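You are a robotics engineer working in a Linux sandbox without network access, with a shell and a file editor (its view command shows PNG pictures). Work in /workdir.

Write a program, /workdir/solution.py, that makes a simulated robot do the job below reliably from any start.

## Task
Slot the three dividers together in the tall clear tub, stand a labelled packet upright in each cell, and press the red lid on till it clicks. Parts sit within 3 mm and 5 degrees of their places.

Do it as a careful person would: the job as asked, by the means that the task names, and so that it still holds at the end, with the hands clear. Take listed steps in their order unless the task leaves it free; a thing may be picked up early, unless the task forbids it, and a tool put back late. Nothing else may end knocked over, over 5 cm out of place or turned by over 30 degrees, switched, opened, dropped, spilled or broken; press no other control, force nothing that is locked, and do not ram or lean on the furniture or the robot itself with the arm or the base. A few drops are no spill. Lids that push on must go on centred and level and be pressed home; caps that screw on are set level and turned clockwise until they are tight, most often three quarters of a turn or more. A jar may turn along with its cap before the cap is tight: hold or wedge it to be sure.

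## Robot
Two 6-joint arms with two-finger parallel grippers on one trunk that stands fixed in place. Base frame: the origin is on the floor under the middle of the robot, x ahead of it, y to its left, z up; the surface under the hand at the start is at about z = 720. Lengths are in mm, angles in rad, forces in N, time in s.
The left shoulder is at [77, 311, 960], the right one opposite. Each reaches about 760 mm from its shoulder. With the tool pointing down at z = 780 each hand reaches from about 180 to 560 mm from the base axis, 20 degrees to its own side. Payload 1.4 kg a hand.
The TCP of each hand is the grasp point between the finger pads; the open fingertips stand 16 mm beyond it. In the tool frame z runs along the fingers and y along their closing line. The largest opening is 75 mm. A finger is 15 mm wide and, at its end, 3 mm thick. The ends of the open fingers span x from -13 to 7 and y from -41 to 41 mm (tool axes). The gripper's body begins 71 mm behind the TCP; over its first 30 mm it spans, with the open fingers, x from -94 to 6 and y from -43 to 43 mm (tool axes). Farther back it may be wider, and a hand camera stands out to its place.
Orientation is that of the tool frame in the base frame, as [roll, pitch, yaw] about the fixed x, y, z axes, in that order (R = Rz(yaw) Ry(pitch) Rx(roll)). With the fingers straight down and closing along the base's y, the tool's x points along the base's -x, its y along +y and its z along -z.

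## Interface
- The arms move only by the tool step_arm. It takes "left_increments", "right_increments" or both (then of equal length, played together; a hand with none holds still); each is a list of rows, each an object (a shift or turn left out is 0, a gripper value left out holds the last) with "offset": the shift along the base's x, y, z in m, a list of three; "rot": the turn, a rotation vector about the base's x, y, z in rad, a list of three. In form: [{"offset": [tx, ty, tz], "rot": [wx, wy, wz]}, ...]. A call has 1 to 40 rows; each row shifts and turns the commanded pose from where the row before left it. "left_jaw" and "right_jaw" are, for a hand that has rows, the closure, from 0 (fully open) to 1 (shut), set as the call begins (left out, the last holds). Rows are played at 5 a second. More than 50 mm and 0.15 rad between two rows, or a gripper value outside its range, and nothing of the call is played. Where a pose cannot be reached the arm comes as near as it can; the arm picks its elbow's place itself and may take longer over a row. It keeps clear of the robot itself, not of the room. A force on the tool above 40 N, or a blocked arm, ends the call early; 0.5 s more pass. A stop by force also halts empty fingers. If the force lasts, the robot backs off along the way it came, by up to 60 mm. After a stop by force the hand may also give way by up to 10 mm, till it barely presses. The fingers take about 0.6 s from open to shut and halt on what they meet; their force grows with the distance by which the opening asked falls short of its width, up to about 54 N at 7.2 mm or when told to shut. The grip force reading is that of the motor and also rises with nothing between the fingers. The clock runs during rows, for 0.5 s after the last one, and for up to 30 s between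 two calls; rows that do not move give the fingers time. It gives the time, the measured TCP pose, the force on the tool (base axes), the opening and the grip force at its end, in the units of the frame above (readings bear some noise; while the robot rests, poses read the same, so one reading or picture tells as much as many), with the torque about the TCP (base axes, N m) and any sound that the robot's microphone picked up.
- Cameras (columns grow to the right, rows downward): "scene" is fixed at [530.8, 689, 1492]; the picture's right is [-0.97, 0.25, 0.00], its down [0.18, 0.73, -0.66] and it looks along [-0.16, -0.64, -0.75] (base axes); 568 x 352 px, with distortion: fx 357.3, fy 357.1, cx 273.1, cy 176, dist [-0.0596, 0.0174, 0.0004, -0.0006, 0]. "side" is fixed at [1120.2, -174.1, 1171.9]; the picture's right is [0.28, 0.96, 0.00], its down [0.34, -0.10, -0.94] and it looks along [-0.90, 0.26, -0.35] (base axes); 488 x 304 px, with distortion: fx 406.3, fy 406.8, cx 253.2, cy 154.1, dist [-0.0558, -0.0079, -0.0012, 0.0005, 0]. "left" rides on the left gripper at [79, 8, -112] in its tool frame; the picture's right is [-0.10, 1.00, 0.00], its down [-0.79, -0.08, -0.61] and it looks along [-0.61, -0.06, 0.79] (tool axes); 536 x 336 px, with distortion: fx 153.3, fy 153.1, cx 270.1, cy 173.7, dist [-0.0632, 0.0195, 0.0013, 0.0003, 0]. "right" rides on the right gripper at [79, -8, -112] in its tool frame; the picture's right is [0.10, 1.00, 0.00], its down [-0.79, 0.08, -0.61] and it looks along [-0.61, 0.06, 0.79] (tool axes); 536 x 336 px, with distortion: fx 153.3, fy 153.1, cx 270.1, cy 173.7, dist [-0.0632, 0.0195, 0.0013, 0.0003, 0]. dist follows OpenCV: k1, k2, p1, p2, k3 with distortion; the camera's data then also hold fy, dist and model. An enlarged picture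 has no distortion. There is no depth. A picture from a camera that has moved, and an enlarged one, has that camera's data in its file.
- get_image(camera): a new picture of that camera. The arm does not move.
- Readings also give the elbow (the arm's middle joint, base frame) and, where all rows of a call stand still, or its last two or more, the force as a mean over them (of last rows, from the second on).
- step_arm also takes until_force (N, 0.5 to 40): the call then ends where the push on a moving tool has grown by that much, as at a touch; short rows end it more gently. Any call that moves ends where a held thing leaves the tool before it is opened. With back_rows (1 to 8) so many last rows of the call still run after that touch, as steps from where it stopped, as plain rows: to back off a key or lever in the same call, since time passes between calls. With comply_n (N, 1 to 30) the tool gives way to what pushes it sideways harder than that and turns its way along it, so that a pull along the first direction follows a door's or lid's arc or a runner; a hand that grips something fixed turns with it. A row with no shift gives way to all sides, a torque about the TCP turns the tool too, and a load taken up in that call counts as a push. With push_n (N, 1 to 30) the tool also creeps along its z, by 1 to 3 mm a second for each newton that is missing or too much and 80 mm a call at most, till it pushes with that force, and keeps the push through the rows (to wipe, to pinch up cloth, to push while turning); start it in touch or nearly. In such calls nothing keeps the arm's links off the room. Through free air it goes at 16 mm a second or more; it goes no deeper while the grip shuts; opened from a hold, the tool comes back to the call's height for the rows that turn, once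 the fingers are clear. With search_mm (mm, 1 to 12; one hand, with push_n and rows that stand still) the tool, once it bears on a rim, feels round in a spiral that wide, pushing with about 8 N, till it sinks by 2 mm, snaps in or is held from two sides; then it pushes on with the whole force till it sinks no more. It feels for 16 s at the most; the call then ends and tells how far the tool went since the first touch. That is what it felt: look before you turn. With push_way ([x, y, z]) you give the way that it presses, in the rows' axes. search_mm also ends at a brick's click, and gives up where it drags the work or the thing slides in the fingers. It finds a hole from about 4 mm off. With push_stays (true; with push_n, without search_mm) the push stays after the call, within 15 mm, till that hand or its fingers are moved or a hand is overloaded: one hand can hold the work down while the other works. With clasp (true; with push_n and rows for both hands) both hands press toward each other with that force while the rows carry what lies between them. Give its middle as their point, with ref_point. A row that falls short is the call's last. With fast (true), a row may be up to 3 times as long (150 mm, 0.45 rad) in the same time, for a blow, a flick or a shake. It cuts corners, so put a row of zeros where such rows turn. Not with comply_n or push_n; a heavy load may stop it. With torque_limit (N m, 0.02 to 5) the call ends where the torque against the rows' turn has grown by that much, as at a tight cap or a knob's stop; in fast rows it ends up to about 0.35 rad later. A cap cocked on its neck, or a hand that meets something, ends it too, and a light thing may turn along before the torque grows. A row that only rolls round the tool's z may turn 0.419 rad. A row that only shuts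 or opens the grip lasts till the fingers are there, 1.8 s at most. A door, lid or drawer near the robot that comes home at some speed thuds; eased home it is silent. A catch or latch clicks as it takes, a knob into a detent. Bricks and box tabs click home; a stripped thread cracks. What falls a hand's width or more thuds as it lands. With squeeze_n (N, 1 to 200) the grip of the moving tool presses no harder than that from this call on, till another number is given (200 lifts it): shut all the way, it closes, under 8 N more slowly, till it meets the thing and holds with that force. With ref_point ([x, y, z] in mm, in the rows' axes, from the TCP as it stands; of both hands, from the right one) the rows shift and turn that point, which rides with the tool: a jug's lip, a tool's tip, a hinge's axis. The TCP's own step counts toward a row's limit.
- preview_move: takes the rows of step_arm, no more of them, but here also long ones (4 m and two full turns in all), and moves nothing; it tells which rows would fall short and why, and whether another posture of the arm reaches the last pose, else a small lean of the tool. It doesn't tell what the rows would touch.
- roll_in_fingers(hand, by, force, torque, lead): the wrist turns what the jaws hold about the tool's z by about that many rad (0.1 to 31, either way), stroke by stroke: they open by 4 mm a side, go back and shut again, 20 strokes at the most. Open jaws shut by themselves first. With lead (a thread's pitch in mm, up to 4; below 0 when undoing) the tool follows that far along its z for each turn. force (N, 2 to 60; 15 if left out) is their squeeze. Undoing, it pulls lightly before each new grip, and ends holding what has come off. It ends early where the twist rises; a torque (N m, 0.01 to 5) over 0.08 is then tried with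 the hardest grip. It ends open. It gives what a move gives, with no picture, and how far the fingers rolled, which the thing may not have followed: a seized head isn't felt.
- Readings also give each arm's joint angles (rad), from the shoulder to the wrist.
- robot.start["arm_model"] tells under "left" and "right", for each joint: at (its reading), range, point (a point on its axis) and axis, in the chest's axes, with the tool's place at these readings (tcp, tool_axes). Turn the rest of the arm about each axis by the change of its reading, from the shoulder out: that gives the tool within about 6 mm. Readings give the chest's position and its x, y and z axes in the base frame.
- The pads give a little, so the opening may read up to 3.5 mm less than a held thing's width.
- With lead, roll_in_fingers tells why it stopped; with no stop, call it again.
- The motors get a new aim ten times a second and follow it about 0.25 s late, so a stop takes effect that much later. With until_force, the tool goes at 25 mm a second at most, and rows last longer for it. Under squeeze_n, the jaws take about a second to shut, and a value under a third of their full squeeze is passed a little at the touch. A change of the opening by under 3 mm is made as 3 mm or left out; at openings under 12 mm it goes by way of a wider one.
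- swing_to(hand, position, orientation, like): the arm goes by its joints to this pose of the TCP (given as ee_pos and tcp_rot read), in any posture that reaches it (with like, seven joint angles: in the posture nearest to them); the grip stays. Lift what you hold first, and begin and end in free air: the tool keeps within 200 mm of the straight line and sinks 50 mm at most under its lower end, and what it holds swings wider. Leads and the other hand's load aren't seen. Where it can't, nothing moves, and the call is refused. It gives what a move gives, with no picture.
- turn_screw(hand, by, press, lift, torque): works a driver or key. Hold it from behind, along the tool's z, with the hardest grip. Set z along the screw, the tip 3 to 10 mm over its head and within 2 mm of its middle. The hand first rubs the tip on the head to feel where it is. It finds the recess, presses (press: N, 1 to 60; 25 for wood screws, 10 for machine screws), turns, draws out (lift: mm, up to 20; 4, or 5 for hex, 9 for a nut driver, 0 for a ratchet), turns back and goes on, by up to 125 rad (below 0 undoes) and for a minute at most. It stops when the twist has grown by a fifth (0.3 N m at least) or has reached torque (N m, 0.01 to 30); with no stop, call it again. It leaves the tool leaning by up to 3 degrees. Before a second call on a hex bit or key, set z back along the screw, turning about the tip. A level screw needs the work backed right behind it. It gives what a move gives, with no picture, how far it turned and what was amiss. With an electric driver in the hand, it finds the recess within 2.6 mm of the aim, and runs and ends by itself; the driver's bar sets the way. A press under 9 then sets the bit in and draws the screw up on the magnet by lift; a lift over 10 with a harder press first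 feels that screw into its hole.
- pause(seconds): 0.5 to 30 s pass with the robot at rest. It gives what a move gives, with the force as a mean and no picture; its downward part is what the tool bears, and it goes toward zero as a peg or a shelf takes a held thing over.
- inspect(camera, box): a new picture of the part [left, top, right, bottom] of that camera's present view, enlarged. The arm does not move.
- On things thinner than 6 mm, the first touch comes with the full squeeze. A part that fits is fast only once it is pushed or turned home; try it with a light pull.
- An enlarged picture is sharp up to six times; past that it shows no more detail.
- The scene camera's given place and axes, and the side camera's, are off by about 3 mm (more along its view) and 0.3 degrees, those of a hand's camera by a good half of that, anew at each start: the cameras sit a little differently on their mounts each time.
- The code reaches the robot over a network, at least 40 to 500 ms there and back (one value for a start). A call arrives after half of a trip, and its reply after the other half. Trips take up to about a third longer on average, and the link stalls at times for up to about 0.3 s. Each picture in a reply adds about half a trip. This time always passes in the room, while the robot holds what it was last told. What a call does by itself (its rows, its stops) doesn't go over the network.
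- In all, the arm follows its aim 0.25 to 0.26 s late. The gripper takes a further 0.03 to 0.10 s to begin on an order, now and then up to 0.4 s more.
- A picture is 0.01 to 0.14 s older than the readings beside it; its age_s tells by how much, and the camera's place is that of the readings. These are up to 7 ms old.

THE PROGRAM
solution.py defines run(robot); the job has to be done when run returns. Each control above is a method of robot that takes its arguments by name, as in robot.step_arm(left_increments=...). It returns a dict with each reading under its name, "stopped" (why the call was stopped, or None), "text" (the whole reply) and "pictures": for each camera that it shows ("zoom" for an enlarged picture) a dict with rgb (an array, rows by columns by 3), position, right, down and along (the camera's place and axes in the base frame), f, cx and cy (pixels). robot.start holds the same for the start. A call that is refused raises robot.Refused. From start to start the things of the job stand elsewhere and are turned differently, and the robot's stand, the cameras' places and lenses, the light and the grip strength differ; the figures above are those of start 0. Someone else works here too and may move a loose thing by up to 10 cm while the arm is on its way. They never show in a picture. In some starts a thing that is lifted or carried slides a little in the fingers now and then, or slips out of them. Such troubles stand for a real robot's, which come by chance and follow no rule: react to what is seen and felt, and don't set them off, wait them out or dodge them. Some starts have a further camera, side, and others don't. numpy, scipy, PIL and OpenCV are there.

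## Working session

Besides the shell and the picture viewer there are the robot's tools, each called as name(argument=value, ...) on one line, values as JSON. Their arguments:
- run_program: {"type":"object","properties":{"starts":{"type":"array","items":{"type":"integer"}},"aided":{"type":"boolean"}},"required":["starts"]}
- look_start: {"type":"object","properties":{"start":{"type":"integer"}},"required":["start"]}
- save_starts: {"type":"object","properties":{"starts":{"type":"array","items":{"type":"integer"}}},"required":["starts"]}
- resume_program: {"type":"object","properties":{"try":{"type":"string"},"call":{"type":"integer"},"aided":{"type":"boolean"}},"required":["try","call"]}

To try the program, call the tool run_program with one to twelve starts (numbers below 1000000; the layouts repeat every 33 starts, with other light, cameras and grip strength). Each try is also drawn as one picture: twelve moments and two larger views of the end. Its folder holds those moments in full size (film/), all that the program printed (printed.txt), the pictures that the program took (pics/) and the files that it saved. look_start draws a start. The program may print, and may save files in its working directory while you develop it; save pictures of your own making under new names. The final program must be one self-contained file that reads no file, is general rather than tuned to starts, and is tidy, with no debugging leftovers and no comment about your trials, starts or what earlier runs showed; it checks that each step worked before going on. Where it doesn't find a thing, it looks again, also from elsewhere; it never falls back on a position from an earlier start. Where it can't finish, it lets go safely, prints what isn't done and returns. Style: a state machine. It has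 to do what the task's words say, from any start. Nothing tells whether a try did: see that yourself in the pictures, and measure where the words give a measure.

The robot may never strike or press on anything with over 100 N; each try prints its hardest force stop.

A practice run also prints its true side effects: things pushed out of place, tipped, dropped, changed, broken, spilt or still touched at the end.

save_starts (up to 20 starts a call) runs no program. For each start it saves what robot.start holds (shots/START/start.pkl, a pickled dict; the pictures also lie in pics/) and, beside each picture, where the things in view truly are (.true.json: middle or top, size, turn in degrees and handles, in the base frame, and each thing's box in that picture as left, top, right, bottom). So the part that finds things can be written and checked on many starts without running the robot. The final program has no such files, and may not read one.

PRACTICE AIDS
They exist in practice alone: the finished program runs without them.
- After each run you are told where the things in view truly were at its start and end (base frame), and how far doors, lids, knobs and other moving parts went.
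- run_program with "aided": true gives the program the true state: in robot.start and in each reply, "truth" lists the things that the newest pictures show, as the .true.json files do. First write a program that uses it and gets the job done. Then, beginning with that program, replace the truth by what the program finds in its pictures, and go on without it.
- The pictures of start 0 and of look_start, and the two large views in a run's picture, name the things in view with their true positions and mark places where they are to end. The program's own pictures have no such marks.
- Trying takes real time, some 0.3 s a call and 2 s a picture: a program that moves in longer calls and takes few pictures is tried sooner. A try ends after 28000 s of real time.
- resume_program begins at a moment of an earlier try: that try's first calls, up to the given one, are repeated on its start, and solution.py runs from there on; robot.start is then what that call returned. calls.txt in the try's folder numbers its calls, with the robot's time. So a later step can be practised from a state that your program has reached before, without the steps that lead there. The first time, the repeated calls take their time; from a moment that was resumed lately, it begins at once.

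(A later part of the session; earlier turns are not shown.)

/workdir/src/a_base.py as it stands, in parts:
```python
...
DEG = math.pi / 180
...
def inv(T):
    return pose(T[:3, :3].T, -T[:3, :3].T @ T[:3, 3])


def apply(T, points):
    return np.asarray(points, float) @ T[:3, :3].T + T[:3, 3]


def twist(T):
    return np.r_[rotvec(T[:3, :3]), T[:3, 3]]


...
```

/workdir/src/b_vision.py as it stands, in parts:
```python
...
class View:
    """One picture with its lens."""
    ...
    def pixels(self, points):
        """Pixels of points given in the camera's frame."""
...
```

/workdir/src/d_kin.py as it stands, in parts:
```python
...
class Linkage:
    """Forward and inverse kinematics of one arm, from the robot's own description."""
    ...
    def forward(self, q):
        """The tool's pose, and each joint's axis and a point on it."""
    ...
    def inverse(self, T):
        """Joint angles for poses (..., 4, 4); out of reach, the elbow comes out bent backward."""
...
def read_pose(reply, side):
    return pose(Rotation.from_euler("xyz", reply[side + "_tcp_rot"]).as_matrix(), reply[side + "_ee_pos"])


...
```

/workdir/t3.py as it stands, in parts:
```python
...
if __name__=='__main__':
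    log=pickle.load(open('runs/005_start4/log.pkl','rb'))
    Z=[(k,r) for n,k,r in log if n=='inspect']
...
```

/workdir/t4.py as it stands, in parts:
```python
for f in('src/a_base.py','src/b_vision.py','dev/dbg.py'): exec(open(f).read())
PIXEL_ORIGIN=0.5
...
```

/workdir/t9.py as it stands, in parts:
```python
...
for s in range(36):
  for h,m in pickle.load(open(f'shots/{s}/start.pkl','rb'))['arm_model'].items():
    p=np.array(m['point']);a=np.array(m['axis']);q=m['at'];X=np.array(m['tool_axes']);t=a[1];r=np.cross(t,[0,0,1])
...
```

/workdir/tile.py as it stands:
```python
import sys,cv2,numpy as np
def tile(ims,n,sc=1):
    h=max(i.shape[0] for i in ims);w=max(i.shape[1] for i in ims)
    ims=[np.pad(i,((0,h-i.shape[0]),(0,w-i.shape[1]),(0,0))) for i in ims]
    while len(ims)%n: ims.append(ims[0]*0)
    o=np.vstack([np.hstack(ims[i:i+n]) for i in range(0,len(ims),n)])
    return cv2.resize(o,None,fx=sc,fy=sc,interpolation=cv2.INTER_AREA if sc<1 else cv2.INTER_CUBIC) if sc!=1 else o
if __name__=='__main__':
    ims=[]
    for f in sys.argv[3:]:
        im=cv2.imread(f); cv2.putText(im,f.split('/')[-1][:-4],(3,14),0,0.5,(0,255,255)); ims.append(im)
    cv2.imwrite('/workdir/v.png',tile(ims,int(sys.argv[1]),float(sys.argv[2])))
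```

```bash
cd /workdir && rm -f v.png && python3 tile.py 2 1.5 start0/pics/000_scene.png start0/pics/000_side.png start0/pics/000_right.png start0/pics/000_left.png; cat solution.py | tail -40; cat t7.py t10.py; python3 -c "
import json;print(json.dumps(json.load(open('shots/0/pics/'+sorted(__import__('os').listdir('shots/0/pics'))[-1])))[:2500])"; ls shots/0/pics
```

```text
def line(start, end, stride, swing):
    """Poses from start (left out) to end, at most stride mm and swing rad apart."""
    travel, angle = end[:3, 3] - start[:3, 3], rotvec(end[:3, :3] @ start[:3, :3].T)
    n = max(1, math.ceil(norm(travel) / stride), math.ceil(norm(angle) / swing))
    return np.array([pose(rot(angle * k / n) @ start[:3, :3], start[:3, 3] + travel * k / n) for k in range(1, n + 1)])

import pickle
np.set_printoptions(precision=1,suppress=True,linewidth=200)
class A:
    def __init__(s,robot,side,log):
        s.robot,s.side,s.log=robot,side,log
        s.k=Linkage(robot.start['arm_model'][side],np.round(robot.start['chest position']))
        s.q=s.k.inverse(read_pose(robot.start,side));s.aim=s.q.copy()
        s.lead=np.array([[6,20,13,9,11,10],[-6,-20,-18,-9,-11,-10]])*1e-3
    def play(s,Q,**k):
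        T=[s.k.forward(q)[0] for q in [s.aim,*Q]]
        rows=[{'offset':((b[:3,3]-a[:3,3])/1000).tolist(),'rot':rotvec(b[:3,:3]@a[:3,:3].T).tolist()} for a,b in zip(T,T[1:])]
        r=s.robot.step_arm(**{s.side+'_increments':rows},**k);s.aim=np.array(Q[-1]);q0=s.q
        s.q=s.k.inverse(read_pose(r,s.side));s.log.append((s.side,q0,np.array(Q),s.q,r));s.r=r
        if r['stopped']: print('STOP',r['stopped'])
        return r
    def follow(s,Q,still=0,dead=.001,**k):
        Q=np.array(Q);d=np.diff(np.r_[[s.q],Q],axis=0)
        L=np.where(d>dead,s.lead[0],np.where(d<-dead,s.lead[1],s.lead.mean(0)))
        return s.play([s.q+L[0],*(Q+L),*[Q[-1]+L[-1]]*still],**k)
    def to(s,T,**k):
        q=s.k.inverse(T);n=int(np.abs(q-s.q).sum()/.09)+1;n=min(n,36)
        return s.follow(np.linspace(s.q,q,n+1)[1:],**k)
def run(robot):
    out=[]
    for cam in('scene','side'):
        p=robot.start['pictures'][cam];H,W=p['rgb'].shape[:2]
        for t in robot.start['truth']:
            if t['name'] in('yellow label packet','red tub lid','short divider'):
                c=np.array(t['centre'])-p['position'];x,y=(c@p['right'])/(c@p['along']),(c@p['down'])/(c@p['along']);g=1+p['dist'][0]*(x*x+y*y)
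                u,v=p['cx']+p['f']*x*g,p['cy']+p['f']*y*g
                h=max(H/12,(50 if 'packet' in t['name'] else 85)*p['f']/norm(c))
                try: out.append((t,cam,robot.inspect(camera=cam,box=[int(max(0,u-h)),int(max(0,v-h)),int(min(W,u+h)),int(min(H,v+h))])['pictures']['zoom']))
                except Exception as e: pass
    pickle.dump(out,open('log.pkl','wb'))
exec(open('dev/kin0.py').read())
from lay import things
def ok(h,T):
    q,m=ik(h,T);return m>0 and q[3]>.24+.35 and abs(q[4])<1.47 and abs(q[6])<1.98 and .2<q[5]<2.9
tilts=np.arange(-30,51,5)
def feas(h,x,y,yaw,zs):
    return np.array([any(all(ok(h,pose(toolR(yaw+f,np.radians(t)),[x,y,z])) for z in zs) for f in(0,np.pi)) for t in tilts])
def best(m): return '%3d'%min(tilts[m],key=lambda t:abs(t-10)) if m.any() else '  .'
for s in range(33):
    th=things(s);g=lambda n:[t for t in th if t['name']==n]
    t=g('tall clear tub')[0];a=np.radians(t['yaw']);P=lambda u,v:np.array(t['centre'][:2])+rv([0,0,a])[:2,:2]@[u,v]
    o='%2d '%s
    def job(src,xy,yaw,zp,zq,extra=0):
        r=''
        for h in('right','left'):
            B=feas(h,*xy,yaw+extra,zq)
            if src: B=B&feas(h,*src['centre'][:2],np.radians(src['yaw'])+extra,zp)
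            r+=best(B)
        return r+'|'
    o+='S'+job(g('short divider')[0],P(0,0),a+np.pi/2,[792,830],[781,886])
    L=sorted(g('long divider'),key=lambda t:t['centre'][1]);vs=sorted((19.5,-19.5),key=lambda v:P(0,v)[0])
    o+='L'+''.join(job(l,P(0,v),a,[792,830],[781,886]) for l,v in zip(L,vs))
    cells=sorted([P(u,v) for u in(-35,35) for v in(-39,0,39)],key=lambda p:p[0])
    o+='cells'+''.join(job(None,c,a,0,[810,890]) for c in cells[2:])
    o+='lid'+job(g('red tub lid')[0],P(0,0),a,[750,800],[840,870])+job(g('red tub lid')[0],P(0,0),a,[750,800],[840,870],np.pi/2)
    o+=' unreach pk %d'%sum(not any(feas(h,*p['centre'][:2],np.radians(p['yaw']),[807,880]).any() for h in('left','right')) for p in g('yellow label packet'))
    print(o)
exec(open('t3.py').read().split("\nif __name__")[0])
import glob
out=sum([pickle.load(open(f,'rb')) for f in sorted(glob.glob('runs/009_*/log.pkl'))],[]);ims=[];L=[]
for t,cam,p in out:
    B=pose(rv([0,0,np.radians(t['yaw'])]),[*t['centre'][:2],t['foot_top_z'][0]]);d=(p['position']-t['centre'])@B[:3,:3];d/=np.linalg.norm(d);L.append((t['name'],d,B,p))
for name,ax,n,ur,vr,s in(('packet',1,4,(-40,40),(-10,95),4.5),('packet',0,4,(-40,40),(-10,95),4.5),('lid',1,1,(-50,50),(-5,45),3.6),('lid',0,1,(-50,50),(-5,45),3.6),('short',0,2,(-50,50),(-25,70),3.6)):
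    for _,d,B,p in sorted([l for l in L if name in l[0]],key=lambda l:-abs(l[1][ax]))[:n]:
        print(name,d);O=B[:3,3]+B[:3,ax]*np.sign(d[ax])*{'packet':0,'lid':[30,7][ax],'short':52}[name]
        ims.append(rect(p,camT(p),O,B[:3,1-ax],B[:3,2],ur,vr,s,1.4))
cv2.imwrite('v.png',tile(ims,4)[:1300])
{"time_s": 0.0, "things": [{"name": "tall clear tub", "centre": [498.0, -57.0, 770.0], "size": [146.0, 120.0, 100.0], "yaw": 174.0, "tilt": 0, "foot_top_z": [720.0, 820.0], "box": [185, 197, 260, 292]}, {"name": "short divider", "centre": [498.0, 120.0, 766.0], "size": [112.0, 3.0, 64.0], "yaw": -25.0, "tilt": 0, "foot_top_z": [734.0, 798.0], "box": [309, 202, 314, 260]}, {"name": "long divider", "centre": [510.0, 146.0, 766.0], "size": [138.0, 3.0, 64.0], "yaw": -25.0, "tilt": 0, "foot_top_z": [734.0, 798.0], "box": [324, 200, 328, 266]}, {"name": "long divider", "centre": [486.0, 95.0, 766.0], "size": [138.0, 3.0, 64.0], "yaw": -25.0, "tilt": 0, "foot_top_z": [734.0, 798.0], "box": [292, 198, 300, 262]}, {"name": "yellow label packet", "centre": [374.0, -248.0, 764.0], "size": [58.0, 25.0, 88.0], "yaw": -122.0, "tilt": 0, "foot_top_z": [720.0, 808.0], "box": [97, 204, 127, 247]}, {"name": "yellow label packet", "centre": [362.0, -66.0, 764.0], "size": [58.0, 25.0, 88.0], "yaw": -155.0, "tilt": 0, "foot_top_z": [720.0, 808.0], "box": [194, 187, 213, 233]}, {"name": "yellow label packet", "centre": [373.0, 8.0, 764.0], "size": [58.0, 25.0, 88.0], "yaw": -152.0, "tilt": 0, "foot_top_z": [720.0, 808.0], "box": [229, 187, 249, 231]}, {"name": "yellow label packet", "centre": [417.0, -167.0, 764.0], "size": [58.0, 25.0, 88.0], "yaw": -150.0, "tilt": 0, "foot_top_z": [720.0, 808.0], "box": [146, 205, 168, 255]}, {"name": "yellow label packet", "centre": [551.0, -185.0, 764.0], "size":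 [58.0, 25.0, 88.0], "yaw": -96.0, "tilt": 0, "foot_top_z": [720.0, 808.0], "box": [128, 248, 168, 299]}, {"name": "yellow label packet", "centre": [469.0, -241.0, 764.0], "size": [58.0, 25.0, 88.0], "yaw": 16.0, "tilt": 0, "foot_top_z": [720.0, 808.0], "box": [107, 222, 127, 279]}, {"name": "red tub lid", "centre": [495.0, 341.0, 736.0], "size": [154.0, 128.0, 32.0], "yaw": -157.0, "tilt": 0, "foot_top_z": [720.0, 752.0], "box": [359, 206, 455, 259]}, {"name": "divider rest", "centre": [498.0, 120.0, 734.0], "size": [80.0, 110.0, 29.0], "yaw": -115.0, "tilt": 0, "foot_top_z": [720.0, 749.0], "box": [287, 223, 331, 268]}, {"name": "flour scoop", "centre": [650.0, -180.0, 736.0], "size": [175.0, 60.0, 33.0], "yaw": -86.0, "tilt": 0, "foot_top_z": [720.0, 753.0], "handles": [[655.0, -232.0, 740.0]], "box": [143, 307, 217, 319]}, {"name": "small zip bag", "centre": [632.0, 82.0, 722.0], "corners": [[666.0, 126.0, 722.0], [601.0, 129.0, 722.0], [598.0, 34.0, 722.0], [663.0, 31.0, 722.0
000_left.json
000_left.png
000_left.true.json
000_right.json
000_right.png
000_right.true.json
000_scene.json
000_scene.png
000_scene.true.json
000_side.json
000_side.png
000_side.true.json
```

View /workdir/v.png

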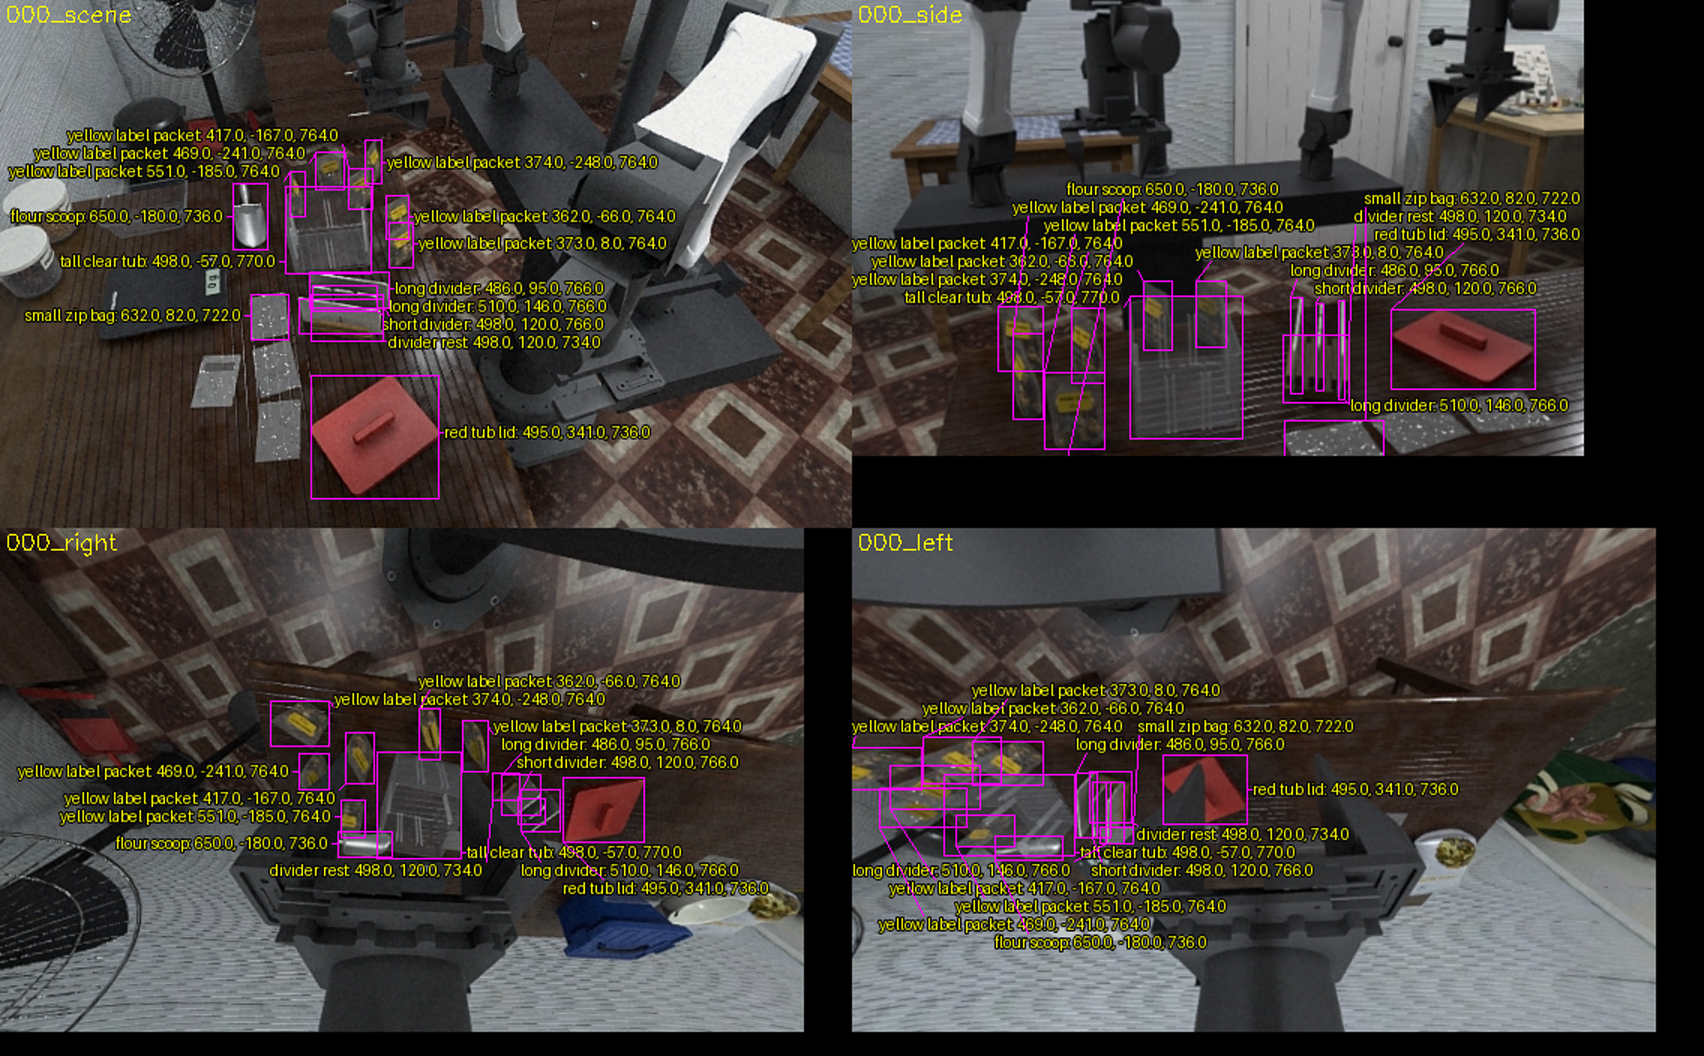

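View /workdir/lay.png

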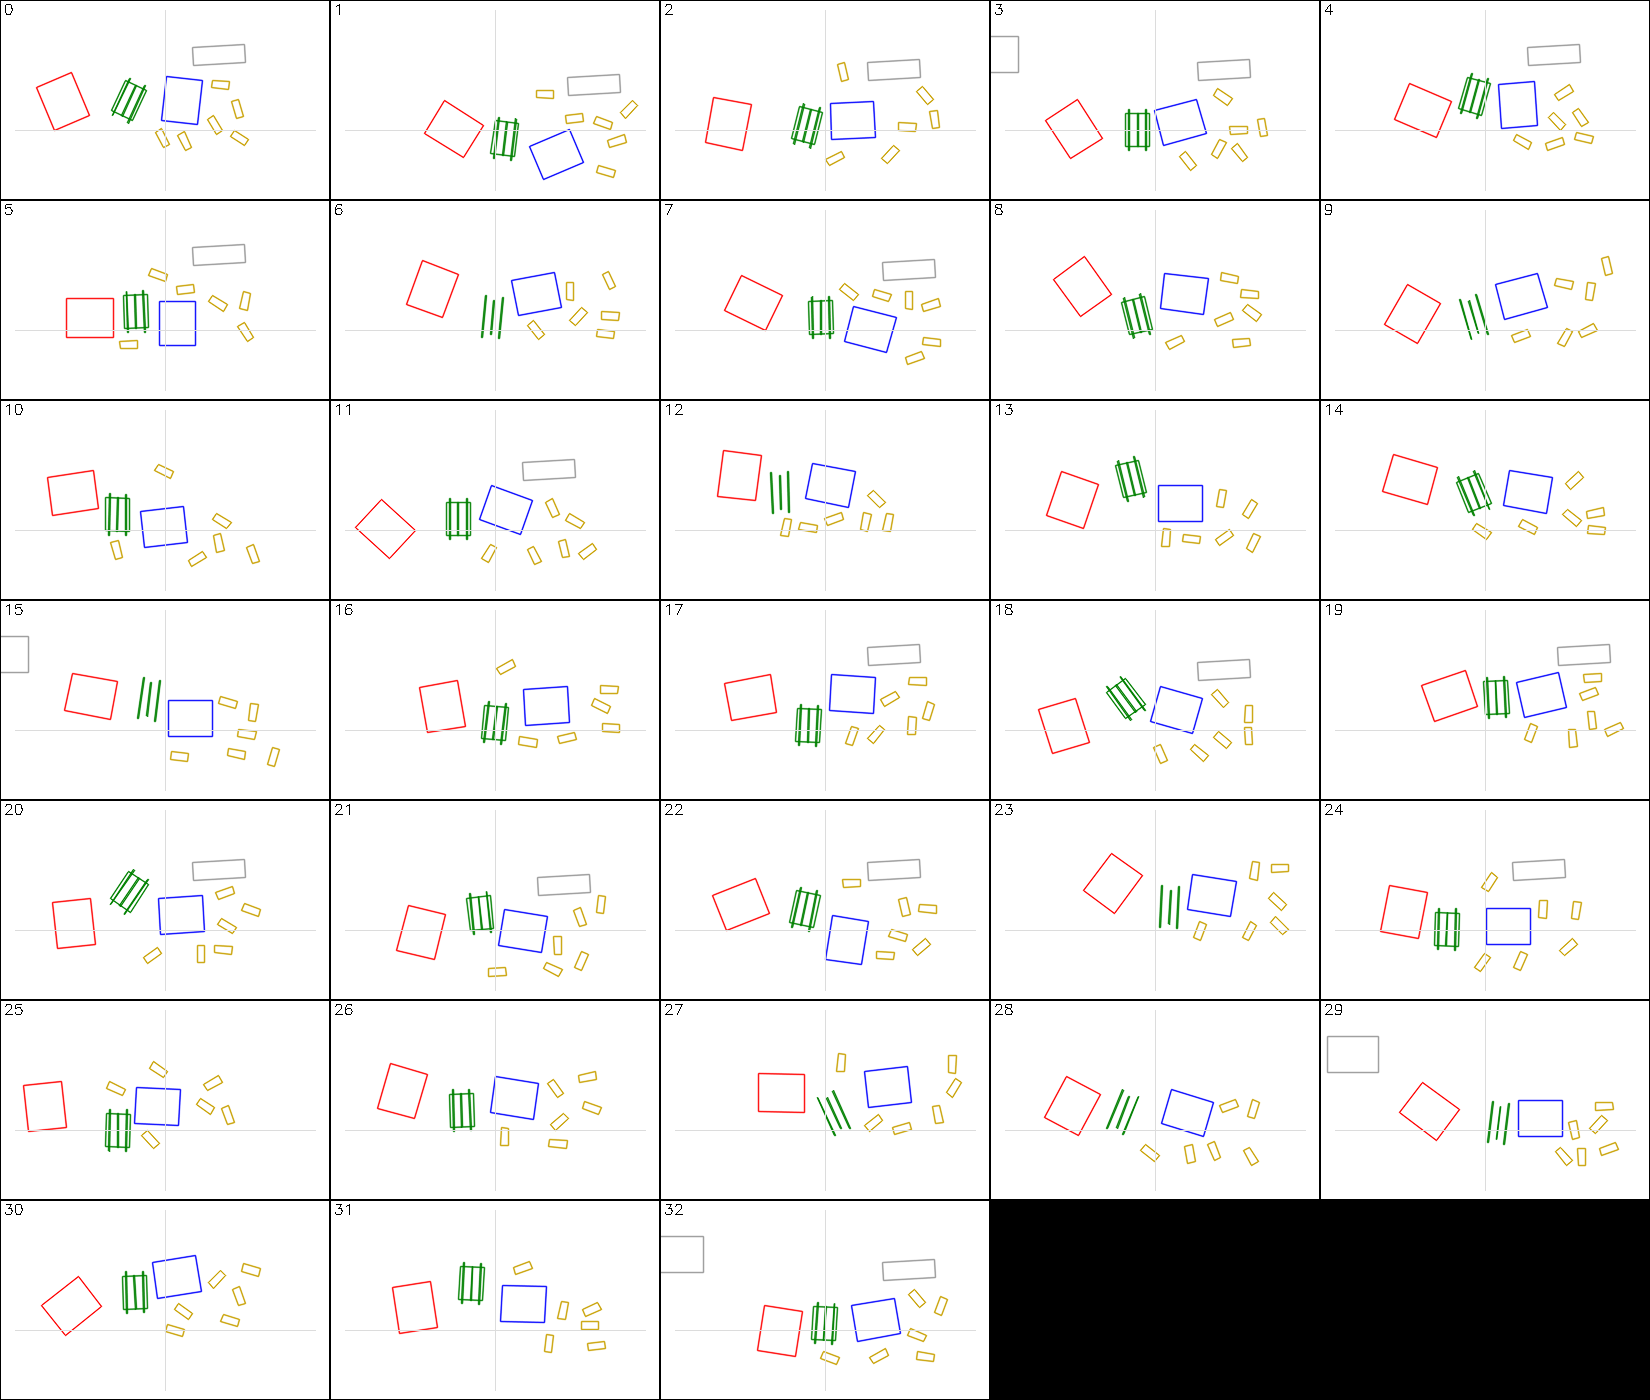

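```bash
cd /workdir && rm -f v.png && python3 t10.py >/dev/null; python3 -c "
import cv2;print(cv2.imread('v.png').shape)"
```

```text
(1300, 1440, 3)
```

View /workdir/v.png

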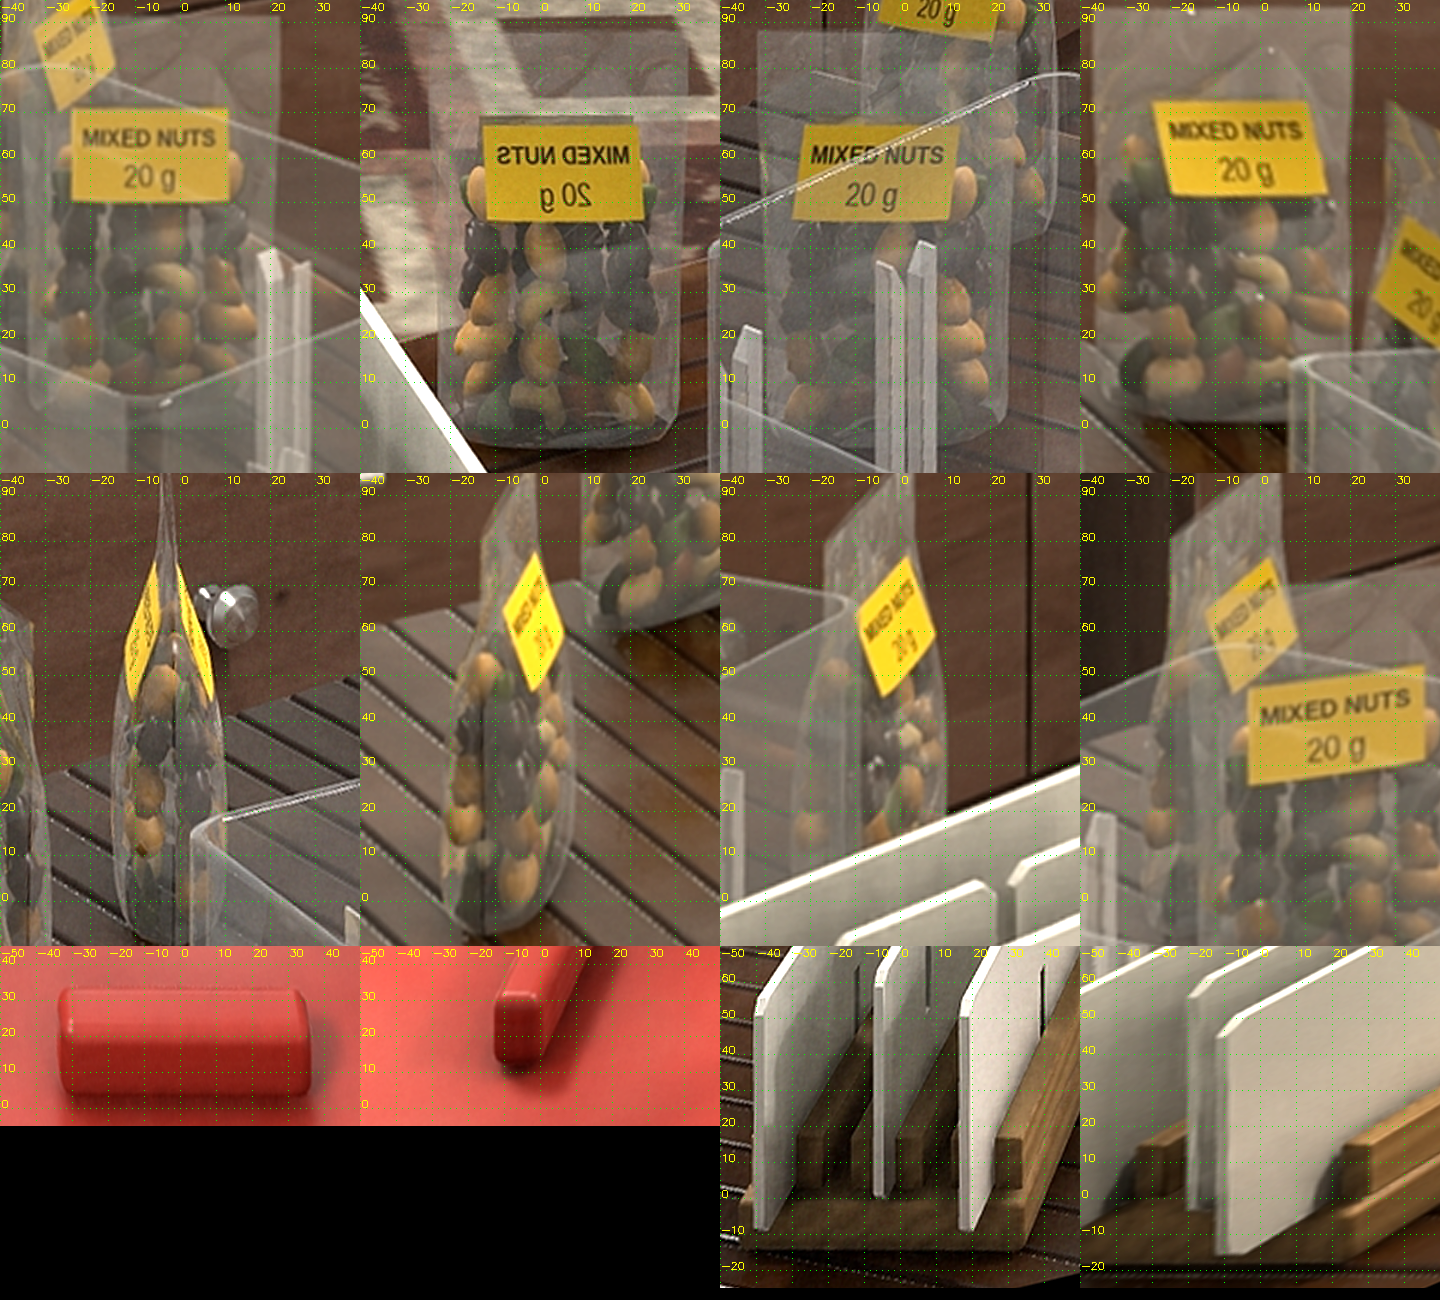

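```bash
cd /workdir && cat > t11.py <<'E'
for f in('src/a_base.py','src/b_vision.py','src/d_kin.py','dev/dbg.py'): exec(open(f).read())
PIXEL_ORIGIN=.5
log=pickle.load(open('runs/005_start4/log.pkl','rb'));S=log[0][2]
n=0
for nm,k,r in log:
    if nm=='inspect' and n<14:
        n+=1
        if n%3: continue
        p=r['pictures']['zoom'];p0=S['pictures'][k['camera']];b=np.array(k['box'],float);H,W=p['rgb'].shape[:2]
        sc=p['f']/p0['f'];print(k['camera'],b,'covers',np.array([p0['cx']-p['cx']/sc,p0['cy']-p['cy']/sc,p0['cx']+(W-p['cx'])/sc,p0['cy']+(H-p['cy'])/sc]),np.array(p['along'])-p0['along'],list(p))
for h in('left','right'):
    K=Linkage(S['arm_model'][h],np.round(S['chest position']));e=[]
    for nm,k,r in log:
        if nm=='step_arm': T=read_pose(r,h);e.append(twist(inv(T)@K.forward(K.inverse(T))[0])/np.repeat([DEG,1],3))
    print(np.abs(e).max(0),K.low,K.high)
P=np.array([pickle.load(open(f'shots/{s}/start.pkl','rb'))['pictures']['scene']['position'] for s in range(36)]);print(P.astype(int).T)
ims=[]
for s in(0,3,12):
  for c in('scene','right'):
    v=View(pickle.load(open(f'shots/{s}/start.pkl','rb'))['pictures'][c])
    x,y=np.mgrid[300:-200:-2,500:-500:-2];X=np.stack([x,y,0*x+900],-1)
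    uv=v.pixels(apply(inv(v.given),X)).astype(np.float32);im=np.clip(cv2.remap(v.rgb[...,::-1].copy(),uv,None,1)*1.7,0,255).astype(np.uint8)
    im[::50,::4]=(0,255,0);im[::4,::50]=(0,255,0);ims.append(im)
cv2.imwrite('v.png',tile(ims,2))
E
rm -f v.png; python3 t11.py
```

```text
scene [330. 235. 465. 319.] covers [329.41 235.21 468.84 321.37] [0. 0. 0.] ['position', 'right', 'down', 'along', 'f', 'cx', 'cy', 'age_s', 'rgb']
side [143. 168. 254. 237.] covers [141.93 167.54 254.   238.27] [0. 0. 0.] ['position', 'right', 'down', 'along', 'f', 'cx', 'cy', 'age_s', 'rgb']
right [162.  43. 304. 186.] covers [108.7   35.28 352.67 186.4 ] [-0.26  0.39 -0.02] ['position', 'right', 'down', 'along', 'f', 'cx', 'cy', 'age_s', 'rgb']
right [192.  27. 355. 186.] covers [138.14  18.43 409.14 186.29] [-0.33  0.53  0.04] ['position', 'right', 'down', 'along', 'f', 'cx', 'cy', 'age_s', 'rgb']
[0.01 0.01 0.   0.07 0.08 0.02] [-2.58 -1.54  0.03 -1.54  0.03 -2.06] [3.02 2.06 3.05 1.54 3.11 2.06]
[0.01 0.01 0.   0.05 0.13 0.03] [-2.58 -1.54  0.03 -1.54  0.03 -2.06] [3.02 2.06 3.05 1.54 3.11 2.06]
[[ 530  867  890  710 1025  786  548  779  764  642  492  886  483  500  813  969  699  902  897  994  487  905  996  627  753  672   60  690  464  560  692 1038  686  789  931  579]
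 [ 689   58 -434 -425   75 -414  593 -343 -546  526 -650  783  648  592  321  247  300 -166  161   -4  687  -23  428 -785  561 -533 -463 -724  611  822 -737 -449  498  663  154 -797]
 [1492 1563 1479 1575 1384 1489 1597 1595 1576 1624 1404 1748 1603 1590 1597 1536 1598 1597 1602 1579 1529 1549 1388 1492 1405 1594 1666 1534 1586 1819 1415 1365 1587 1390 1464 1374]]
```

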